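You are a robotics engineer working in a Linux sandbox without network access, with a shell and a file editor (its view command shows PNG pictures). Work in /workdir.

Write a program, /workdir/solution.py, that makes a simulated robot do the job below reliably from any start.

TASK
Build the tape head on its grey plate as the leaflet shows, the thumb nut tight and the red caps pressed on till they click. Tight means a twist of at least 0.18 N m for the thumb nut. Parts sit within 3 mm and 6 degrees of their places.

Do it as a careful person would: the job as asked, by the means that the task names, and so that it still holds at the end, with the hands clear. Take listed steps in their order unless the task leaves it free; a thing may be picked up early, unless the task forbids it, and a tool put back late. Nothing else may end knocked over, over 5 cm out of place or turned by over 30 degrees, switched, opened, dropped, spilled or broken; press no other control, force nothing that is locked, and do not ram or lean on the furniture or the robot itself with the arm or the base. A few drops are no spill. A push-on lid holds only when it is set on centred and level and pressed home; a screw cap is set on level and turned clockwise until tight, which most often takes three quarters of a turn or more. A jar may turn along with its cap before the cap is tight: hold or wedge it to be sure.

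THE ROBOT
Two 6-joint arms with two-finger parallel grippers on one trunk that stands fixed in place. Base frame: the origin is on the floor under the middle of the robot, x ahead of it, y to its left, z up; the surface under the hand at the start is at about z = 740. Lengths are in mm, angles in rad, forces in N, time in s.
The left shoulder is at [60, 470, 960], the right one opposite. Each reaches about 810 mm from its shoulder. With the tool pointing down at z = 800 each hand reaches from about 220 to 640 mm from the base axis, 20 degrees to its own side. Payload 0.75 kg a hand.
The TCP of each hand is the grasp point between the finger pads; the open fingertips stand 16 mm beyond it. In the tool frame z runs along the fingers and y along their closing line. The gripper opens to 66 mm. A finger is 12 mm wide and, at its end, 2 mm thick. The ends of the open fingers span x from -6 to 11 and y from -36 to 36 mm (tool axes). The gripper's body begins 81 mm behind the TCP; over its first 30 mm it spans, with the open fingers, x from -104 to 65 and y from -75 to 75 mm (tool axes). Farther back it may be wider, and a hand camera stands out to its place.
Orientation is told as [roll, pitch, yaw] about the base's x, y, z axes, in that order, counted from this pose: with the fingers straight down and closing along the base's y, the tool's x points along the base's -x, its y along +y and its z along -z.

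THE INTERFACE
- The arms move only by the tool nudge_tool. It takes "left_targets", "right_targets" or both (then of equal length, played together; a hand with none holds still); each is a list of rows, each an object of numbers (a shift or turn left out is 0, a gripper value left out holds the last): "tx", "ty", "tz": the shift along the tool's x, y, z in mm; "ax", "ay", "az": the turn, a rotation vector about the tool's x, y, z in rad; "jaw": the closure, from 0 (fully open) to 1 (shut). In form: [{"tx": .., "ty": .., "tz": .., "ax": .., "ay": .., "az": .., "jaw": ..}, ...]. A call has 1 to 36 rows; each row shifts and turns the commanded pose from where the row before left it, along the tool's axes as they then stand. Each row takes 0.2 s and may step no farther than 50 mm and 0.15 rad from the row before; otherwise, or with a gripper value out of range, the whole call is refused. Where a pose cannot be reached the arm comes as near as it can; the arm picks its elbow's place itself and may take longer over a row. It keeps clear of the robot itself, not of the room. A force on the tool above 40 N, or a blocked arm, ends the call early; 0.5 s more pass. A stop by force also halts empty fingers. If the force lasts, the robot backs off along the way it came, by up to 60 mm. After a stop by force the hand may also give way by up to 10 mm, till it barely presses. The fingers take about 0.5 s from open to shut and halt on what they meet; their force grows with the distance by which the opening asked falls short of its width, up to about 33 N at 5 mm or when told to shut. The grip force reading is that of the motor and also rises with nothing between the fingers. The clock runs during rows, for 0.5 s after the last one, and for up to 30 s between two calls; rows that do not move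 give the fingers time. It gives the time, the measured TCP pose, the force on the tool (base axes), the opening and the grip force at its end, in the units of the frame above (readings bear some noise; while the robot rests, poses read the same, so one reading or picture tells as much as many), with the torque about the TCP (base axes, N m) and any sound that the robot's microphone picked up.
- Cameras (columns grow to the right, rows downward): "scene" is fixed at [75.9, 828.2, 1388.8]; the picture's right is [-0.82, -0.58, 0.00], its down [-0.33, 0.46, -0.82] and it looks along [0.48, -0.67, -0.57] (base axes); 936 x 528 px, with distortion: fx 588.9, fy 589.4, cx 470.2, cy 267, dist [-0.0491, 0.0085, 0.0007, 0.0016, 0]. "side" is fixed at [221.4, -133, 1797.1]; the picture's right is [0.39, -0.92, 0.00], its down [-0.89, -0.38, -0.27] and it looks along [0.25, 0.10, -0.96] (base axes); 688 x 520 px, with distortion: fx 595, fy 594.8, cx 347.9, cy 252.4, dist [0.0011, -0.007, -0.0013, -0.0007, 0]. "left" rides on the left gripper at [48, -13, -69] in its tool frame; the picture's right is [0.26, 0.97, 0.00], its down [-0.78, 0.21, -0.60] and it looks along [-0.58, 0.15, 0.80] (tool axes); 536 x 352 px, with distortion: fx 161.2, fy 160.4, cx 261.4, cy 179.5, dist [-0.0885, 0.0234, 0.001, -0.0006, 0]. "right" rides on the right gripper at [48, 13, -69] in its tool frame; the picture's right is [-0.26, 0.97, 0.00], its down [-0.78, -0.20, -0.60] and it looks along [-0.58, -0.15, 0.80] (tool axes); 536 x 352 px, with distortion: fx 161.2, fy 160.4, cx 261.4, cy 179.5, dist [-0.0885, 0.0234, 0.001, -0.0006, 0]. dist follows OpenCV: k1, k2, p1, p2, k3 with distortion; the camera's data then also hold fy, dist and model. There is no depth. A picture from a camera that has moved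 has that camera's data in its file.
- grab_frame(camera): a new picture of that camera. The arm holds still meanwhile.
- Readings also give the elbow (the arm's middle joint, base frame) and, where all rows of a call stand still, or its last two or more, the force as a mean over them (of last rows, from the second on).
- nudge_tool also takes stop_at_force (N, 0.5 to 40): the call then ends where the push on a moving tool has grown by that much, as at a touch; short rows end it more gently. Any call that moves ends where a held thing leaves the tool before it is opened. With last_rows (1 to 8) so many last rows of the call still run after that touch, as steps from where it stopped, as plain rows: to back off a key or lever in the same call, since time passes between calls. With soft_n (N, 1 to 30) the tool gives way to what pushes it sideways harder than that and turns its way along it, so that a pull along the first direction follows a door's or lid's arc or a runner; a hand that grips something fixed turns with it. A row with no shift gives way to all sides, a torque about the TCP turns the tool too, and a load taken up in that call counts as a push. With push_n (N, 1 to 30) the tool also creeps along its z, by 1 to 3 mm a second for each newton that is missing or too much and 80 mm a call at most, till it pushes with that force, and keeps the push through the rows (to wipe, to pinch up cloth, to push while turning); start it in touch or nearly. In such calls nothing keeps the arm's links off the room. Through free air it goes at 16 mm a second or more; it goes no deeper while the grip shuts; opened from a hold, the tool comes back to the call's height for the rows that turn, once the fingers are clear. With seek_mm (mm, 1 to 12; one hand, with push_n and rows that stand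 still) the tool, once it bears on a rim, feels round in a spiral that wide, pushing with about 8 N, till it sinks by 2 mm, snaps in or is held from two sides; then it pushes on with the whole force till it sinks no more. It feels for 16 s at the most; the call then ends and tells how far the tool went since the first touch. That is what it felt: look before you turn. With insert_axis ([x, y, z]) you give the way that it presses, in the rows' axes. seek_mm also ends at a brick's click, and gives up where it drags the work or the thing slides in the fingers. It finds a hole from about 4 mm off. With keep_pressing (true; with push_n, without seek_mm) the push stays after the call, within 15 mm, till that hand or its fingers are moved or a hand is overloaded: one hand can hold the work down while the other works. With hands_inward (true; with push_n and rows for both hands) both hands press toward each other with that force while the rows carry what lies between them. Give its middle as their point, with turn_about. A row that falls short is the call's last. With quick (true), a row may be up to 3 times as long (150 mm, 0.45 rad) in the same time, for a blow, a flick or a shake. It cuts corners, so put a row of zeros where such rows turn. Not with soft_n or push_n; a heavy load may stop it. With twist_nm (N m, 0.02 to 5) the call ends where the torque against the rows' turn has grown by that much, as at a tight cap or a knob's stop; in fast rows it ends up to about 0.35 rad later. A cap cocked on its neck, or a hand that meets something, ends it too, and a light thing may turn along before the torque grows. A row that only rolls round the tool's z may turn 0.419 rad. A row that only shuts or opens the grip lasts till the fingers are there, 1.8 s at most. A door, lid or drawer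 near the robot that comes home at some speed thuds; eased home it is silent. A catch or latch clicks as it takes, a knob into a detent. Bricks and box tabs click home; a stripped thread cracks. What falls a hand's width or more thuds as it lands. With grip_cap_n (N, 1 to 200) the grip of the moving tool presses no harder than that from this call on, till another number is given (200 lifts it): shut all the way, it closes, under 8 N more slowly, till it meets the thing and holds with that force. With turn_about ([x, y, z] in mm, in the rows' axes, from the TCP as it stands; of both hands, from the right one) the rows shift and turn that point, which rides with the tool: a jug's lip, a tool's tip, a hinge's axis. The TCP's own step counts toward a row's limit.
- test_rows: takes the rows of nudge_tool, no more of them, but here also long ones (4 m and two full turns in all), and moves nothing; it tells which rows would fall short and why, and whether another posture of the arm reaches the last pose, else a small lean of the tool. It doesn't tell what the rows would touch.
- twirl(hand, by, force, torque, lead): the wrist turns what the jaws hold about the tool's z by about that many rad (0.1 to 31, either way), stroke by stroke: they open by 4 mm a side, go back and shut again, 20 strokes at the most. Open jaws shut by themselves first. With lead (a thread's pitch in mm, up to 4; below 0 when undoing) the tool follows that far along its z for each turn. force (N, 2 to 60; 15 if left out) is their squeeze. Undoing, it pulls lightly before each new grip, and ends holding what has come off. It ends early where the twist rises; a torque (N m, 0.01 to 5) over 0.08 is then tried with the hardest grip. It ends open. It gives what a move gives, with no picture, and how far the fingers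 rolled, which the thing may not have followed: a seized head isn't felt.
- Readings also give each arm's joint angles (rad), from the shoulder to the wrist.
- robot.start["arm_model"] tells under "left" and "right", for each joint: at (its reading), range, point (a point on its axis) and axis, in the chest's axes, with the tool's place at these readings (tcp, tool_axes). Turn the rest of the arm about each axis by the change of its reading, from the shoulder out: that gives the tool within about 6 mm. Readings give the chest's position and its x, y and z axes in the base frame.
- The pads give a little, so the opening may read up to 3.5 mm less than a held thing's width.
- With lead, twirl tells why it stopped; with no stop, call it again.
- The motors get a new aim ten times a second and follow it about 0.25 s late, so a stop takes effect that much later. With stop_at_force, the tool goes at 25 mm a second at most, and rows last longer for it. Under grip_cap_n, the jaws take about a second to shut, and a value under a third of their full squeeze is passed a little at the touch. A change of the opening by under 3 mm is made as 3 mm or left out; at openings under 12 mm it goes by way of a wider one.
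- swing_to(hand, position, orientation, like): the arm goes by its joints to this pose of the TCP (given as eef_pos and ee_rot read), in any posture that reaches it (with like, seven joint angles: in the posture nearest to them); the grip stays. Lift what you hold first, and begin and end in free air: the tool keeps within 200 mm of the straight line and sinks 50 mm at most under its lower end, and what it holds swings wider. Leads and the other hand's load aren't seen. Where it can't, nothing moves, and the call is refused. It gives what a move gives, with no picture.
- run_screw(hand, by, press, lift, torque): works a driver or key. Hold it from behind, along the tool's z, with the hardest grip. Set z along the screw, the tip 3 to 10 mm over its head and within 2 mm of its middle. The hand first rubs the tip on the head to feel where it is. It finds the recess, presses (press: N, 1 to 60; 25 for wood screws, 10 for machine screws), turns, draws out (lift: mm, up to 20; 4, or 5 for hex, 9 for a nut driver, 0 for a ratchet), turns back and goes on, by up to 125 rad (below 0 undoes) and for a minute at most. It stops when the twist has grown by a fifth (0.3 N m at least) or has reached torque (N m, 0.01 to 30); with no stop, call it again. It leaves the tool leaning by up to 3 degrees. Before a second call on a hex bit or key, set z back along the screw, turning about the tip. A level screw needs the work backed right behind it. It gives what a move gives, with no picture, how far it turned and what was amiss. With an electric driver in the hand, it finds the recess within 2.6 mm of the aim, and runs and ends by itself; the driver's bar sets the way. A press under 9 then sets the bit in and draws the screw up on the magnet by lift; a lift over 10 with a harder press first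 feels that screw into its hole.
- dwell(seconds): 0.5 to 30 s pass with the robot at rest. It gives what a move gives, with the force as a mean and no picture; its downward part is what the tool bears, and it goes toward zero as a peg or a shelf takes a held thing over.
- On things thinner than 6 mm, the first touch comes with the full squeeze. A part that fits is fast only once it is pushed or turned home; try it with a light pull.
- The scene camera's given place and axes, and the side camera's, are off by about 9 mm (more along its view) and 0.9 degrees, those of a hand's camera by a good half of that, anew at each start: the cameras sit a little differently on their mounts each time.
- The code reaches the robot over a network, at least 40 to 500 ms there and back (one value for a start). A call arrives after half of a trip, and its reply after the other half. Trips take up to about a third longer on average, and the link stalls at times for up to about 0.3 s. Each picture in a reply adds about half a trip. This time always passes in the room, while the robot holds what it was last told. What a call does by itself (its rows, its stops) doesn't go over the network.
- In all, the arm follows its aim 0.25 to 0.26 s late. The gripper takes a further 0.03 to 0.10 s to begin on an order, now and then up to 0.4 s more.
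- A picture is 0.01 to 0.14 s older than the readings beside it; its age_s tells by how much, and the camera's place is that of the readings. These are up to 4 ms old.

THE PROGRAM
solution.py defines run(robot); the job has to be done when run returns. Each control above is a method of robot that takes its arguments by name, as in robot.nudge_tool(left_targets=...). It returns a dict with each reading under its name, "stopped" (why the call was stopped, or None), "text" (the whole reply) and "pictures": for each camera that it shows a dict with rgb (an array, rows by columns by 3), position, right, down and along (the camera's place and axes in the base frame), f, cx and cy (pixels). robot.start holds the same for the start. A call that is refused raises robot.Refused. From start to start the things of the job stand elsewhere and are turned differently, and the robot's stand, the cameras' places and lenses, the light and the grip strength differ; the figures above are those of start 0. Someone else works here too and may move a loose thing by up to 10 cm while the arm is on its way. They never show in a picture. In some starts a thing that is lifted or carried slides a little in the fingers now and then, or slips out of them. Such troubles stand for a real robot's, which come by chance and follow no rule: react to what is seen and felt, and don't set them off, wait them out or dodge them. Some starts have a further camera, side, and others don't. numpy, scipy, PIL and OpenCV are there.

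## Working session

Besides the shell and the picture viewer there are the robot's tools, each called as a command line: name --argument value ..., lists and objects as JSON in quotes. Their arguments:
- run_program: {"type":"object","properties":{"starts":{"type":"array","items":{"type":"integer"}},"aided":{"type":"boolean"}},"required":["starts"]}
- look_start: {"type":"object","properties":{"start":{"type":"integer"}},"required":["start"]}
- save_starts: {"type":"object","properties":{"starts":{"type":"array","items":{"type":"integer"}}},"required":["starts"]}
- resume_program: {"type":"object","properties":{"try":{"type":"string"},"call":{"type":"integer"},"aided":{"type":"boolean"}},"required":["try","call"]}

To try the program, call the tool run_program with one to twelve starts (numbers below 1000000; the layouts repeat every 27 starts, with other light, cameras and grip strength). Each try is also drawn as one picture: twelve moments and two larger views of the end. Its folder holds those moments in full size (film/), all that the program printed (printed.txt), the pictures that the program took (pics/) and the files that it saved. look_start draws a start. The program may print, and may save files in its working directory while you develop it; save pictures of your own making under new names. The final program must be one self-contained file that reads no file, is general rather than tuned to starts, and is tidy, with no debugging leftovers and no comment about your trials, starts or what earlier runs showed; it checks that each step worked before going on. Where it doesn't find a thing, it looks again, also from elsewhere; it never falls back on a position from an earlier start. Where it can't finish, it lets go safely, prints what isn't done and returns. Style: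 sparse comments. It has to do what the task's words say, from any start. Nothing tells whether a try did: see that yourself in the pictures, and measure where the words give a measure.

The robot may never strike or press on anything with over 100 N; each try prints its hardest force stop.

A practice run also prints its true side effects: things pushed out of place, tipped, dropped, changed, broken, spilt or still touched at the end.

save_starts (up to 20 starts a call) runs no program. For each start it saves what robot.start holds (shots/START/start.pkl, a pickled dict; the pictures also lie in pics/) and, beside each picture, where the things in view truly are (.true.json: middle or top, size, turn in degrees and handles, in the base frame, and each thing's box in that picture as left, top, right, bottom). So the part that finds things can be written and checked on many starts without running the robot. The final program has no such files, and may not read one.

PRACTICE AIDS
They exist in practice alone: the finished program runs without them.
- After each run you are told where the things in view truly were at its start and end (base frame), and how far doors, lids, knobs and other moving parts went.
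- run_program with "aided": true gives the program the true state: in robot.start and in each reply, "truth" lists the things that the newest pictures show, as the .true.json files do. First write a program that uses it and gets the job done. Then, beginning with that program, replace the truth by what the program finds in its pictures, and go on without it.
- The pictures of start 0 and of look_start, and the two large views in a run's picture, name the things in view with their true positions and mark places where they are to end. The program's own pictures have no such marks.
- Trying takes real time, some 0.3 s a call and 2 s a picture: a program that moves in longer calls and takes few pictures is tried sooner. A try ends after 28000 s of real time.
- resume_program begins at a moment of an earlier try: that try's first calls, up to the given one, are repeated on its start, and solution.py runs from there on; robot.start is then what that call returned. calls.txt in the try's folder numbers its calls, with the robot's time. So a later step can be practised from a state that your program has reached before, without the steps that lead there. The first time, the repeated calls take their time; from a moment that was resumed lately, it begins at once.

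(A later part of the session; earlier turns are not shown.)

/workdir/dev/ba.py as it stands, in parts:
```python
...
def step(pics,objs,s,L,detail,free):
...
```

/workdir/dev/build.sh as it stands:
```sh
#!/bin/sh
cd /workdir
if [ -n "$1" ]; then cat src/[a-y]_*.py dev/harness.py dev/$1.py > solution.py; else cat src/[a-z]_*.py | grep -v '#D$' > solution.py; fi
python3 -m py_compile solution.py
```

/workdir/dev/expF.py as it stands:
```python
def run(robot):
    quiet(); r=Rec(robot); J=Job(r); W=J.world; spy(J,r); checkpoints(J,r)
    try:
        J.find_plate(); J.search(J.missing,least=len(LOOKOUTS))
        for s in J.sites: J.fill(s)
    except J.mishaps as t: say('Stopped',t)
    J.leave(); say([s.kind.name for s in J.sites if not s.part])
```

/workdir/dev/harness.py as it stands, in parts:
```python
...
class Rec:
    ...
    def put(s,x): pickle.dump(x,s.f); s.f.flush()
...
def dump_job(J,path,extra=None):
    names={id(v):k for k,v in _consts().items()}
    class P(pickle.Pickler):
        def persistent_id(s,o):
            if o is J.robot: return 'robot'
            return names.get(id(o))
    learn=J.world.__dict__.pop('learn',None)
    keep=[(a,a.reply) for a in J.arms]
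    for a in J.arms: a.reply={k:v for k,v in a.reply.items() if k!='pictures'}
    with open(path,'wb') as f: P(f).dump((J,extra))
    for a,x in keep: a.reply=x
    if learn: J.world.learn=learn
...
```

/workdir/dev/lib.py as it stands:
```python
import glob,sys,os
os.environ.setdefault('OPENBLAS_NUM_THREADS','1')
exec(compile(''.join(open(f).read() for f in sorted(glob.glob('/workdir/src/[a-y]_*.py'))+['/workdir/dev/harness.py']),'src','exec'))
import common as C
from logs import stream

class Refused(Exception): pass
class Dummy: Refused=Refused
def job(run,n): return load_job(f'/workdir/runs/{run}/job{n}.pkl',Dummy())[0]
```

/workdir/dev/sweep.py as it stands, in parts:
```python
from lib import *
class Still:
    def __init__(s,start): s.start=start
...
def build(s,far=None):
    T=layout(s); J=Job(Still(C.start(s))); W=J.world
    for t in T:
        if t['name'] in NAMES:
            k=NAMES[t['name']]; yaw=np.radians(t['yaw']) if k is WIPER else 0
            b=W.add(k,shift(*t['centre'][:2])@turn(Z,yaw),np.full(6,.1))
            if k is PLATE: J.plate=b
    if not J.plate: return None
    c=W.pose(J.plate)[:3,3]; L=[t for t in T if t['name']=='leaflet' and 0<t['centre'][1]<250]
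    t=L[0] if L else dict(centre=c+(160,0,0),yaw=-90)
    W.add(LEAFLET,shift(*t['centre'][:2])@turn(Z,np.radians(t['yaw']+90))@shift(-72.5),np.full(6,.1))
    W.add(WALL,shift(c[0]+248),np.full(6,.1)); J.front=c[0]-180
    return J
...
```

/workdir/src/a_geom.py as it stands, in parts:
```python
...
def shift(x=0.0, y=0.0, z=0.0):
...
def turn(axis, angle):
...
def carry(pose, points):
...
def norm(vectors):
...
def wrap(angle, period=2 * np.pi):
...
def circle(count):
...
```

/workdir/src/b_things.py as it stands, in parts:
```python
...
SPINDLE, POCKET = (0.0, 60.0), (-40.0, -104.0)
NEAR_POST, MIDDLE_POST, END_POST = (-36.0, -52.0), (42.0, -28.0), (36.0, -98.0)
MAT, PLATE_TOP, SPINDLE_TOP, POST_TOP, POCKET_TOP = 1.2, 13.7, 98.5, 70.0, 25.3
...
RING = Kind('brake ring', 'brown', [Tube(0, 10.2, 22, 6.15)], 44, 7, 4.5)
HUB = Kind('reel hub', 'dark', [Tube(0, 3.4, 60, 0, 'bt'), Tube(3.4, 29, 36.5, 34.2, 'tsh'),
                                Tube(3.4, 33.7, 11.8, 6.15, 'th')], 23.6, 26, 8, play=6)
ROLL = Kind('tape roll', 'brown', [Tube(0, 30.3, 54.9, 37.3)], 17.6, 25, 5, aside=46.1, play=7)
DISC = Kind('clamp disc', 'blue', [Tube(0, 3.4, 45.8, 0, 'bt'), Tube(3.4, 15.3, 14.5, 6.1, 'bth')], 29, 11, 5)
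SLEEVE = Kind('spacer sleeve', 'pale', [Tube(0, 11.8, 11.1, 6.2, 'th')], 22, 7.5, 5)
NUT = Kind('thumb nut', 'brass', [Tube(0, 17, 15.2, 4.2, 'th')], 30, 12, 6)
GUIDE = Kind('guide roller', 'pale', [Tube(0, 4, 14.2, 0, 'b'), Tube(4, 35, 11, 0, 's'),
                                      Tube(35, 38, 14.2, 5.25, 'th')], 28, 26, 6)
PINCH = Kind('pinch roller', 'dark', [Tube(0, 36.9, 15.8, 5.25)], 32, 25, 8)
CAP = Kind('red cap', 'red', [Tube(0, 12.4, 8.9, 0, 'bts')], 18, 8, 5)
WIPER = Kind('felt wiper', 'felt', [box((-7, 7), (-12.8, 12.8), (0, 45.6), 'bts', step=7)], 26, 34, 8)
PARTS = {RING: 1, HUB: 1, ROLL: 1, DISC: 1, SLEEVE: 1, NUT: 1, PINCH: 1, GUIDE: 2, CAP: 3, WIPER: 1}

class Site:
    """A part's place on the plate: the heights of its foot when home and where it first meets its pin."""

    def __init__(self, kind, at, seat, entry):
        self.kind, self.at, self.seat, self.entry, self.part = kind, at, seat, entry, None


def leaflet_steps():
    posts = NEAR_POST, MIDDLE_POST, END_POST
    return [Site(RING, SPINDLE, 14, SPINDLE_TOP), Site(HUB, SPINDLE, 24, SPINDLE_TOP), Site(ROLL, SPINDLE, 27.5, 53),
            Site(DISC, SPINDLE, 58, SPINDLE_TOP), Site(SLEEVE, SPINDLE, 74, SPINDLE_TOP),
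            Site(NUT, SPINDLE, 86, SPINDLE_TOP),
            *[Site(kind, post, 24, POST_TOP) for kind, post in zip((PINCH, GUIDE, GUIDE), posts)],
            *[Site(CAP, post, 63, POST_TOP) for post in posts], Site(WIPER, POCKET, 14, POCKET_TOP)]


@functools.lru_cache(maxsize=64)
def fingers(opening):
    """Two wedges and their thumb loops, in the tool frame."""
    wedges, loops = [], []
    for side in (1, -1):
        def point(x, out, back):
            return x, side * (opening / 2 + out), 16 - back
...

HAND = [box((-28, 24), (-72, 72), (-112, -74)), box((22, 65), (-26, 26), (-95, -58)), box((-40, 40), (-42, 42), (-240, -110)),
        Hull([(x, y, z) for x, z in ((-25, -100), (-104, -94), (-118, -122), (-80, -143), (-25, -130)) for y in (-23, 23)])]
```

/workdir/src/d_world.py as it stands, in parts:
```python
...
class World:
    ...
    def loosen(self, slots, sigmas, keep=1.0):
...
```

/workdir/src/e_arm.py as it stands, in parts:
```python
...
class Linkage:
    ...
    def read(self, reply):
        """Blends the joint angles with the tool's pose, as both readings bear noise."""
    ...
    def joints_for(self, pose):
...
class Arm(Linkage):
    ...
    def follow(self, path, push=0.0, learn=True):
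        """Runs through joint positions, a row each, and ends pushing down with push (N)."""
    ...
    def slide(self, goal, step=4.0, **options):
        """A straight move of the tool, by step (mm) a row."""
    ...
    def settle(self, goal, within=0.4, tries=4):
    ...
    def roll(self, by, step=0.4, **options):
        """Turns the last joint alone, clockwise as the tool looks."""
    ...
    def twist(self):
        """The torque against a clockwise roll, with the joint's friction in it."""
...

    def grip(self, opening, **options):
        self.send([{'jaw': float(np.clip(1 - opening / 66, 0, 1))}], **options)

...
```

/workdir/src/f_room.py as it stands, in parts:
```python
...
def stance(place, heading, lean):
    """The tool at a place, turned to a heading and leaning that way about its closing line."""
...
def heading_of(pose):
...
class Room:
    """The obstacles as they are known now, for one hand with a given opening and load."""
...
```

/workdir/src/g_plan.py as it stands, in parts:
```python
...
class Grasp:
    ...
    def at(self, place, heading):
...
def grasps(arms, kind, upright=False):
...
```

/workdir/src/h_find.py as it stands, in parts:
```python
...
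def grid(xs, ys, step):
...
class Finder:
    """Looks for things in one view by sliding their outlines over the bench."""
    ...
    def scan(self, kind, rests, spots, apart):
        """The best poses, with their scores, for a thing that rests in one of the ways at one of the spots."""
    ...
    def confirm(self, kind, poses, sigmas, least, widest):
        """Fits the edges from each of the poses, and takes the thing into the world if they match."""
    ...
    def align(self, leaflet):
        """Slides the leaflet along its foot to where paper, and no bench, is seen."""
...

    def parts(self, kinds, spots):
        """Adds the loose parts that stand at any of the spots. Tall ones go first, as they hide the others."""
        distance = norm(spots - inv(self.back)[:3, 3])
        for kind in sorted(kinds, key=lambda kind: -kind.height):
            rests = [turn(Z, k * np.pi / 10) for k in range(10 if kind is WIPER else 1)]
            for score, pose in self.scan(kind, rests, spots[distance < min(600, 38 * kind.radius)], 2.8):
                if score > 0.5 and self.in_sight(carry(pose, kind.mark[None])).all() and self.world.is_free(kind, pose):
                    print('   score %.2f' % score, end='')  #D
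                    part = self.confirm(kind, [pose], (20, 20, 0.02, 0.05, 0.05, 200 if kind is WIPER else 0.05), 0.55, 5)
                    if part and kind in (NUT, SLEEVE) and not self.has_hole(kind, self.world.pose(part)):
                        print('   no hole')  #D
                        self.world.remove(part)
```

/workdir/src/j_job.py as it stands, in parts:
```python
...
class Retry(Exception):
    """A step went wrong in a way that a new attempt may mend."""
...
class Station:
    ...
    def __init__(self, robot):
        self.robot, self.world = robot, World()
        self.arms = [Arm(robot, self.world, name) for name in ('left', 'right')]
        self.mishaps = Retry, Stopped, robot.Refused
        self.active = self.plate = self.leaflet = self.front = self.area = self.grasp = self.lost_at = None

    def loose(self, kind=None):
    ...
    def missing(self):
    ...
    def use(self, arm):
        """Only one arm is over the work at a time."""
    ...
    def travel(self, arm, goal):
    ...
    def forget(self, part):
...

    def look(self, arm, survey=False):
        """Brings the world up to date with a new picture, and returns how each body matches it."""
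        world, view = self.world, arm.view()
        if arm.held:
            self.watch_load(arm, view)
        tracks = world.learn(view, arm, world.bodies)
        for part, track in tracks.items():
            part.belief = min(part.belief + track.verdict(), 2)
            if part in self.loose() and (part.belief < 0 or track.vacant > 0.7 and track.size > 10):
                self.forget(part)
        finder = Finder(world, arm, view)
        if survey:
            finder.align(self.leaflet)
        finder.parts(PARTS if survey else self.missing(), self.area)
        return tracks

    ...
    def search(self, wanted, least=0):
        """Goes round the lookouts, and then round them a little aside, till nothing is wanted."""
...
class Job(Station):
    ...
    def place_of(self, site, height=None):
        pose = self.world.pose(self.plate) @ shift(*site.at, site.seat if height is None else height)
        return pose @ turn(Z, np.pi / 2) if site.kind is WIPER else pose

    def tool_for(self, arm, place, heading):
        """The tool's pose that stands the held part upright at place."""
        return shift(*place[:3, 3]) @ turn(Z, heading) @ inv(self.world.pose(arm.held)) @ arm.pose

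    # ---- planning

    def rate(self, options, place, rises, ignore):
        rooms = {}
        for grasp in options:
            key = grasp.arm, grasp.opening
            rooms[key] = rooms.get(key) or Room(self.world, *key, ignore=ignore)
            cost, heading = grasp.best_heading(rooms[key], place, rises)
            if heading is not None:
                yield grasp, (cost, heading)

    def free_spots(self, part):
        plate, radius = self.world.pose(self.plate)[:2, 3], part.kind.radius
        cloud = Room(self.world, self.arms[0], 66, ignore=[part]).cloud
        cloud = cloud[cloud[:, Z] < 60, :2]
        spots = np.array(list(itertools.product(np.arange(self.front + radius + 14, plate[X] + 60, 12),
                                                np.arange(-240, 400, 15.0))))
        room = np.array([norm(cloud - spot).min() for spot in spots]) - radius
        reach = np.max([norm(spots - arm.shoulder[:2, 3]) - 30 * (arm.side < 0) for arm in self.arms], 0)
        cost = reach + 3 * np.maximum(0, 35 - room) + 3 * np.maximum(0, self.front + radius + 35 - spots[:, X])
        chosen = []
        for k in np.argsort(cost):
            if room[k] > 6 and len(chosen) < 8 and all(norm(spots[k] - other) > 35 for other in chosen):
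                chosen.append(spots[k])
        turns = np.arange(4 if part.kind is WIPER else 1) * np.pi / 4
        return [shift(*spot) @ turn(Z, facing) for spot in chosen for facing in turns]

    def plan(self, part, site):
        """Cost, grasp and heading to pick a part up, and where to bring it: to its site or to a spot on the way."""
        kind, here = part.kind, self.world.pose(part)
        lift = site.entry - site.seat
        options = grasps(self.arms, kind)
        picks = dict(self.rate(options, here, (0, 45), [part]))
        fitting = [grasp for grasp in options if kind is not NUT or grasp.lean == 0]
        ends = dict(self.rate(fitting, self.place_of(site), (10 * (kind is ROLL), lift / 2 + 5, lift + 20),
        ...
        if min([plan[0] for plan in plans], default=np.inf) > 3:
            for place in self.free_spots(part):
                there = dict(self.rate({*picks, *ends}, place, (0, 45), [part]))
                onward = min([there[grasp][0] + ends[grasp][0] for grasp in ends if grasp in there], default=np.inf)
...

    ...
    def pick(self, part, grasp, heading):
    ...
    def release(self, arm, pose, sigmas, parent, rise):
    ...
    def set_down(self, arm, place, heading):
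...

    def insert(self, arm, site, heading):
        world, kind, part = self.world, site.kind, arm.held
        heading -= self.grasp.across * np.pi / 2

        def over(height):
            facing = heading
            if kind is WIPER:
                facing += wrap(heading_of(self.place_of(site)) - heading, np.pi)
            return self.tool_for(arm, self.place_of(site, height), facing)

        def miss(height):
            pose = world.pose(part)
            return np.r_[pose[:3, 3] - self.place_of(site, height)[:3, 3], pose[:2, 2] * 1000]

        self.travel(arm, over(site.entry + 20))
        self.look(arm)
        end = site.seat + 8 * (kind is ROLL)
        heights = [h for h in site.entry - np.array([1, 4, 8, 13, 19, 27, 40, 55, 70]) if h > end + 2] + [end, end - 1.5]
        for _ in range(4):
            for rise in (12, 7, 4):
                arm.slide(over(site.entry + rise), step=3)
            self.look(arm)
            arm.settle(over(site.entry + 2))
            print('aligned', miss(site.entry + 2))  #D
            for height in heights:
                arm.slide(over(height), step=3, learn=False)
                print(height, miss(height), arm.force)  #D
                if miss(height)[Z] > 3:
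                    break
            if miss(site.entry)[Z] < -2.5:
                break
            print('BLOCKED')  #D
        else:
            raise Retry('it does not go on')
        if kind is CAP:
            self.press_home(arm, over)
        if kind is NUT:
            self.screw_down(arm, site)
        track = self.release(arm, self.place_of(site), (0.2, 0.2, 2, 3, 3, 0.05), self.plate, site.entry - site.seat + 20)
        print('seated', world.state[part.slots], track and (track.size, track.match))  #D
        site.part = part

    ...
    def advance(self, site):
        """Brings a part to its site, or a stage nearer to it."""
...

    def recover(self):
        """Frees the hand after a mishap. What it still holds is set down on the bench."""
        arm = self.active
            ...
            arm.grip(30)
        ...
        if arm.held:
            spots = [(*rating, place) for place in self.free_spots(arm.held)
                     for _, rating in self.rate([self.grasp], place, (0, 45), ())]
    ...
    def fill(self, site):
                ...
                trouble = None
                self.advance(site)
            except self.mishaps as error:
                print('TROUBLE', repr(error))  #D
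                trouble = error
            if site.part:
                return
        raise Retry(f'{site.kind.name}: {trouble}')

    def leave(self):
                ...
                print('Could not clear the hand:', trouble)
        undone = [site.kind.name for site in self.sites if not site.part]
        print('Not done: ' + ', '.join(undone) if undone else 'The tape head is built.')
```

```bash
cd /workdir; python3 - <<'E'
p='src/b_things.py'; s=open(p).read()
a=s.index('class Site:'); b=s.index('@functools')
s=s[:a]+'''class Site:
    """A part's place on the plate, with the heights of its foot: home, meeting its pin, and as low as it is carried."""

    def __init__(self, kind, at, seat, entry, stop=None):
        self.kind, self.at, self.seat, self.entry, self.stop = kind, at, seat, entry, stop or seat
        self.part, self.fast = None, kind not in (NUT, CAP)

    @property
    def done(self):
        return self.part is not None and self.fast


def leaflet_steps():
    posts = NEAR_POST, MIDDLE_POST, END_POST
    return [Site(RING, SPINDLE, 14, SPINDLE_TOP), Site(HUB, SPINDLE, 24, SPINDLE_TOP), Site(ROLL, SPINDLE, 27.5, 53, 35),
            Site(DISC, SPINDLE, 58, SPINDLE_TOP), Site(SLEEVE, SPINDLE, 74, SPINDLE_TOP),
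            Site(NUT, SPINDLE, 86, SPINDLE_TOP, 92.5),
            *[Site(kind, post, 24, POST_TOP) for kind, post in zip((PINCH, GUIDE, GUIDE), posts)],
            *[Site(CAP, post, 63, POST_TOP, 64) for post in posts], Site(WIPER, POCKET, 14, POCKET_TOP)]


'''+s[b:]
open(p,'w').write(s)

p='src/h_find.py'; s=open(p).read()
s=s.replace('''    def parts(self, kinds, spots):''','''    def on_pin(self, kind, seat, rises):
        """Adds a part that is at its seat, or higher up on its pin."""
        for score, pose in self.scan(kind, [shift(*-seat[:3, 3]) @ seat], seat[:3, 3] + np.outer(rises, (0, 0, 1)), 2.8)[:1]:
            return self.confirm(kind, [pose], (0.5, 0.5, 2, 10, 10, 0.05), 0.55, 5)

    def parts(self, kinds, spots):''')
open(p,'w').write(s)

p='src/j_job.py'; s=open(p).read()
a=s.index('    def free_spots('); b=s.index('    def plan(')
s=s[:a]+'''    def free_spots(self, part, arms, count):
        """Places on the bench with room for a part, as near to the arms as may be."""
        plate, radius = self.world.pose(self.plate)[:2, 3], part.kind.radius
        cloud = Room(self.world, arms[0], 66, ignore=[part]).cloud
        cloud, edge = cloud[cloud[:, Z] < 60, :2], self.front + min(radius + 14, 32)
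        spots = grid((edge, plate[X] + 60), (-240, 400), 10).reshape(-1, 3)[:, :2]
        room = np.array([norm(cloud - spot).min() for spot in spots]) - radius
        reach = np.max([norm(spots - arm.shoulder[:2, 3]) - 30 * (arm.side < 0) for arm in arms], 0)
        cost = np.maximum(reach, 520) + 2 * np.maximum(0, 35 - room) + 2 * np.maximum(0, self.front + radius + 35 - spots[:, X])
        chosen = []
        for k in np.argsort(cost + 0.2 * norm(spots - self.world.pose(part)[:2, 3])):
            if room[k] > 6 and reach[k] < 760 and len(chosen) < count and all(norm(spots[k] - other) > 30 for other in chosen):
                chosen.append(spots[k])
        turns = np.arange(4 if part.kind is WIPER else 1) * np.pi / 4
        return [shift(*spot) @ turn(Z, facing) for spot in chosen for facing in turns]

'''+s[b:]
s=s.replace('''            for place in self.free_spots(part):
''','''            for place in self.free_spots(part, {grasp.arm for grasp in (*picks, *ends)} or self.arms, 8):
''').replace("Room(self.world, arms[0], 66, ignore=[part])","Room(self.world, self.arms[0], 66, ignore=[part])")
s=s.replace("self.free_spots(arm.held)","self.free_spots(arm.held, [arm], 12)")
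a=s.index('    def insert('); b=s.index('    def recover(')
s=s[:a]+'''    def insert(self, arm, site, heading):
        world, kind, part = self.world, site.kind, arm.held
        heading -= self.grasp.across * np.pi / 2

        def over(height):
            facing = heading
            if kind is WIPER:
                facing += wrap(heading_of(self.place_of(site)) - heading, np.pi)
            return self.tool_for(arm, self.place_of(site, height), facing)

        self.travel(arm, over(site.entry + 20))
        self.look(arm)
        arm.heard = ''
        for _ in range(4):
            for rise in (12, 7, 4):
                arm.slide(over(site.entry + rise), step=3)
            self.look(arm)
            arm.settle(over(site.entry + 2))
            print('aligned', world.pose(part)[:3, 3] - self.place_of(site, site.entry + 2)[:3, 3])  #D
            foot = self.lower(arm, site, over)
            if foot < min(site.stop + 6, site.entry - 2.5):
                break
            print('BLOCKED')  #D
        if foot > site.entry - 2.5:
            raise Retry('it does not go on')
        if kind is CAP:
            site.fast = self.press(arm)
        if kind is NUT:
            arm.follow([arm.q], push=4, learn=False)
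            arm.roll(2.3 - arm.q[5], 0.2)
        site.part = part
        track = self.release(arm, self.place_of(site, foot if kind is NUT else None), (0.2, 0.2, 1.5, 3, 3, 0.05),
                             self.plate, site.entry - site.stop + 20)
        print('seated', world.state[part.slots], track and '%.0f %.2f' % (track.size, track.match))  #D
        if track and track.size > 10 and track.match < 0.3 or world.pose(part)[Z, 3] > site.seat + 3 + 7 * (kind is NUT):
            site.part = None
            self.forget(part)
            raise Retry('it is not seen in its place')

    def lower(self, arm, site, over):
        """Feeds the held part down its pin, circling a little where it lags. Tells how low its foot got."""
        def foot():
            return self.world.pose(arm.held)[Z, 3]

        heights = site.entry - np.array([1, 4, 8, 13, 19, 26, 34, 43, 53, 63, 73])
        for height in [*heights[heights > site.stop + 2], site.stop, site.stop - 1.5]:
            arm.slide(over(height), step=3, learn=False)
            print(height, np.r_[self.world.pose(arm.held)[:3, 3] - self.place_of(site, height)[:3, 3]], arm.force)  #D
            if foot() > max(height, site.stop) + 2.8:
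                middle = over(foot() - 1.5)
                arm.follow([arm.joints_for(shift(*1.5 * point) @ middle) for point in [*circle(8), np.zeros(3)]], learn=False)
                arm.slide(over(max(height, foot() - 6)), step=3, learn=False)
                print('WIGGLE')  #D
                print(height, np.r_[self.world.pose(arm.held)[:3, 3] - self.place_of(site, height)[:3, 3]], arm.force)  #D
                if foot() > max(height, site.stop, middle[Z, 3] - over(0)[Z, 3] - 4) + 3:
                    break
        return foot()

    def press(self, arm):
        """Pushes down harder and harder till a click is heard, and then once more."""
        for push in (6, 11, 16, 21, 26):
            clicked = arm.heard_click()
            arm.follow([arm.joints_for(shift(z=-1) @ arm.pose)], push=push, learn=False)
            print('press', push, arm.pose[:3, 3], arm.force)  #D
            if clicked or arm.force[Z] > 28:
                break
        arm.follow([arm.q], learn=False)
        return arm.heard_click()

    def reach_for(self, site):
        """Brings the handiest arm over a part that is on its pin, and returns that arm."""
        options = dict(self.rate(grasps(self.arms, site.kind, site.kind is NUT), self.world.pose(site.part), (5, 45), [site.part]))
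        if not options:
            raise Retry('it is out of reach')
        grasp = min(options, key=lambda option: options[option][0])
        self.use(grasp.arm)
        self.travel(grasp.arm, shift(z=25) @ grasp.at(self.world.pose(site.part), options[grasp][1]))
        return grasp.arm

    def press_on(self, site):
        """Presses a cap that has not clicked yet with the tips of the shut fingers."""
        arm = self.reach_for(site)
        self.look(arm)
        arm.grip(0)
        for rise in (8, 4, 2, 0):
            top = carry(self.world.pose(site.part), np.array([0, 0, CAP.height + rise]))
            arm.slide(shift(*top - carry(arm.pose, FINGERTIP)) @ arm.pose, step=3, learn=rise > 2)
        arm.heard = ''
        site.fast = self.press(arm)
        arm.slide(shift(z=25) @ arm.pose, step=8)
        arm.grip(40)
        if not site.fast:
            raise Retry('it does not click')

    def screw_down(self, site):
        """Runs the nut down in strokes, then turns it slowly till the twist reads high enough."""
        arm, nut, idle = self.reach_for(site), site.part, []
        for _ in range(14):
            self.regrip(arm, nut, -2.3)
            try:
                arm.roll(4.6, 0.2, twist_nm=0.18)
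                idle.append(arm.twist())
                print('stroke', arm.twist(), arm.pose[:3, 3] - self.world.pose(nut)[:3, 3], arm.opening, arm.force)  #D
                continue
            except Stopped:
                self.regrip(arm, nut, min(arm.q[5], 0.8))
            twists, best = [], 0
            while len(twists) < 6 or len(twists) < 14 and 0.07 < best < 0.26:
                arm.roll(0.06)
                twists.append(arm.twist() - np.clip(np.median([*idle, 0.07]), 0.04, 0.1))
                best = max(best, sum(twists[-3:]) / 3)
                print('check %.2f %.2f' % (twists[-1], best), arm.opening)  #D
            site.fast = best > 0.2 and self.world.pose(nut)[Z, 3] < site.seat + 2
            if site.fast:
                break
        arm.grip(NUT.width + 16)
        arm.slide(shift(z=30) @ arm.pose, step=8)
        if not site.fast:
            raise Retry('it does not get tight')

    def regrip(self, arm, nut, twist):
        arm.grip(NUT.width + 16)
        arm.roll(twist - arm.q[5])
        self.world.loosen(nut.slots, (0, 0, 1, 0, 0, 0))
        self.look(arm)
        goal = stance(self.world.pose(nut)[:3, 3] + (0, 0, 15), heading_of(arm.pose), 0)
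        arm.slide(goal)
        arm.settle(goal, 0.6)
        print('regrip', arm.pose[:3, 3] - goal[:3, 3], self.world.pose(nut)[Z, 3])  #D
        arm.grip(0)

    def fetch(self, site):
        """Brings a part to its site, or a stage nearer to it."""
        self.search(lambda: not site.part and not self.loose(site.kind))
        if site.part:
            return
        plans = [(self.plan(part, site), part) for part in self.loose(site.kind)]
        plans = [pair for pair in plans if np.isfinite(pair[0][0])]
        if not plans:
            raise Retry('there is none within reach')
        (cost, grasp, heading, spot, last_heading), part = min(plans, key=lambda pair: pair[0][0] - 4 * min(pair[1].belief, 1))
        print('PLAN', site.kind.name, '%.1f' % cost, grasp.arm.name, grasp.lean, grasp.across, heading, None if spot is None else spot[:2, 3], last_heading)  #D
        self.pick(part, grasp, heading)
        if spot is None:
            self.insert(grasp.arm, site, last_heading)
        else:
            self.set_down(grasp.arm, spot, last_heading)

'''+s[b:]
s=s.replace('''                self.advance(site)
''','''                step = self.fetch if not site.part else self.screw_down if site.kind is NUT else self.press_on
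                step(site)
''').replace('''            if site.part:
                return
        raise Retry(f''','''            if site.done:
                return
        raise Retry(f''').replace("for site in self.sites if not site.part]","for site in self.sites if not site.done]")
s=s.replace('''    # ---- planning
''','''    def look(self, arm, survey=False):
        """A part that went missing may also have come to rest on the pin that it was meant for."""
        tracks, site = super().look(arm, survey), next((site for site in self.sites if not site.done), None)
        if site and not site.part and site.kind in self.missing():
            part = self.finder.on_pin(site.kind, self.place_of(site), np.arange(0, site.entry - site.seat + 2, 2))
            print('ONPIN', part and self.world.pose(part)[:3, 3])  #D
            if part and self.world.pose(part)[Z, 3] < max(site.seat + 2.5, site.stop + 2.5 if site.kind in (NUT, CAP) else 0):
                self.world.put(part, self.world.pose(part), (0.3, 0.3, 1, 3, 3, 0.05), self.plate)
                site.part = part
        return tracks

    # ---- planning
''')
s=s.replace('''        finder = Finder(world, arm, view)
        if survey:
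            finder.align(self.leaflet)
        finder.parts(PARTS''','''        self.finder = Finder(world, arm, view)
        if survey:
            self.finder.align(self.leaflet)
        self.finder.parts(PARTS''')
s=s.replace("self.grasp = self.lost_at = None","self.grasp = self.finder = self.lost_at = None")
open(p,'w').write(s)

p='src/e_arm.py'; s=open(p).read()
s=s.replace('''    def grip(self, opening''','''    def heard_click(self):
        return 'snap' in self.heard or 'click' in self.heard

    def grip(self, opening''')
open(p,'w').write(s)
p='src/b_things.py'; s=open(p).read()
s=s.replace("HAND = [box","FINGERTIP = np.array([5.0, 0, 16])\nHAND = [box")
open(p,'w').write(s)
p='dev/harness.py'; s=open(p).read()
s=s.replace("    learn=J.world.__dict__.pop('learn',None)","    learn=J.world.__dict__.pop('learn',None); J.finder=None")
open(p,'w').write(s)
p='dev/expF.py'; s=open(p).read()
s=s.replace("if not s.part","if not s.done")
open(p,'w').write(s)
E
sed -i 's/J.front=c\[0\]-180/J.front=c[0]-173/' dev/sweep.py; cd dev; time (python3 sweep.py 'range(0,27,2)' > /tmp/a.txt & python3 sweep.py 'range(1,27,2)' > /tmp/b.txt; wait); cat /tmp/a.txt /tmp/b.txt | sort -n | cut -c1-260
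```

```text
Traceback (most recent call last):
  File "/workdir/dev/sweep.py", line 49, in <module>
    for s in eval(sys.argv[1]): sweep(s)
                                ~~~~~^^^
  File "/workdir/dev/sweep.py", line 26, in sweep
    J=build(s)
  File "/workdir/dev/sweep.py", line 10, in build
    T=layout(s); J=Job(Still(C.start(s))); W=J.world
                   ~~~^^^^^^^^^^^^^^^^^^^
  File "src", line 1109, in __init__
  File "src", line 1002, in __init__
AttributeError: 'Still' object has no attribute 'Refused'
Traceback (most recent call last):
  File "/workdir/dev/sweep.py", line 49, in <module>
    for s in eval(sys.argv[1]): sweep(s)
                                ~~~~~^^^
  File "/workdir/dev/sweep.py", line 26, in sweep
    J=build(s)
  File "/workdir/dev/sweep.py", line 10, in build
    T=layout(s); J=Job(Still(C.start(s))); W=J.world
                   ~~~^^^^^^^^^^^^^^^^^^^
  File "src", line 1109, in __init__
  File "src", line 1002, in __init__
AttributeError: 'Still' object has no attribute 'Refused'

real	0m0.524s
user	0m0.797s
sys	0m0.095s
```

```bash
cd /workdir/dev; sed -i 's/^class Still:/class Still(Dummy):/' sweep.py; time (python3 sweep.py 'range(0,27,2)' > /tmp/a.txt & python3 sweep.py 'range(1,27,2)' > /tmp/b.txt; wait); cat /tmp/a.txt /tmp/b.txt | sort -n | cut -c1-260
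```

```text
0 [535.  78.] nut:3.6r0.45R[20,23,19] roller:3.3r0.3R[13,10]
1 [435.  78.] 
2 [535.  78.] disc:4.0r0.7R[23,28,35] nut:3.2r0.3R[20,25,15] roller:3.2r0.0R[23,20,16]
3 [485. 128.] 
4 [435.  78.] 
5 [435.  78.] ring:3.6l0.7[24,36] sleeve:3.3r0.7[26,25]
6 [435.  78.] 
7 [435.  78.] 
8 [435.  78.] 
9 [435.  78.] 
10 [435.  78.] ring:4.0l0.45[23,38]
11 no plate
12 [435.  78.] 
13 [485.  78.] 
14 [435.  78.] 
15 [435.  78.] 
16 [435.  78.] 
17 [435.  78.] 
18 [485.  78.] 
19 [435.  78.] nut:3.3r0.7R[28,22]
20 no plate
21 [435.  78.] 
22 [485.  78.] 
23 [435.  78.] 
24 [485. 178.] 
25 [435.  78.] 
26 [485. 128.] 
real	4m9.324s
user	7m43.937s
sys	0m0.220s
```

```bash
cd /workdir; dev/build.sh expF
```

```text
(no output)
```

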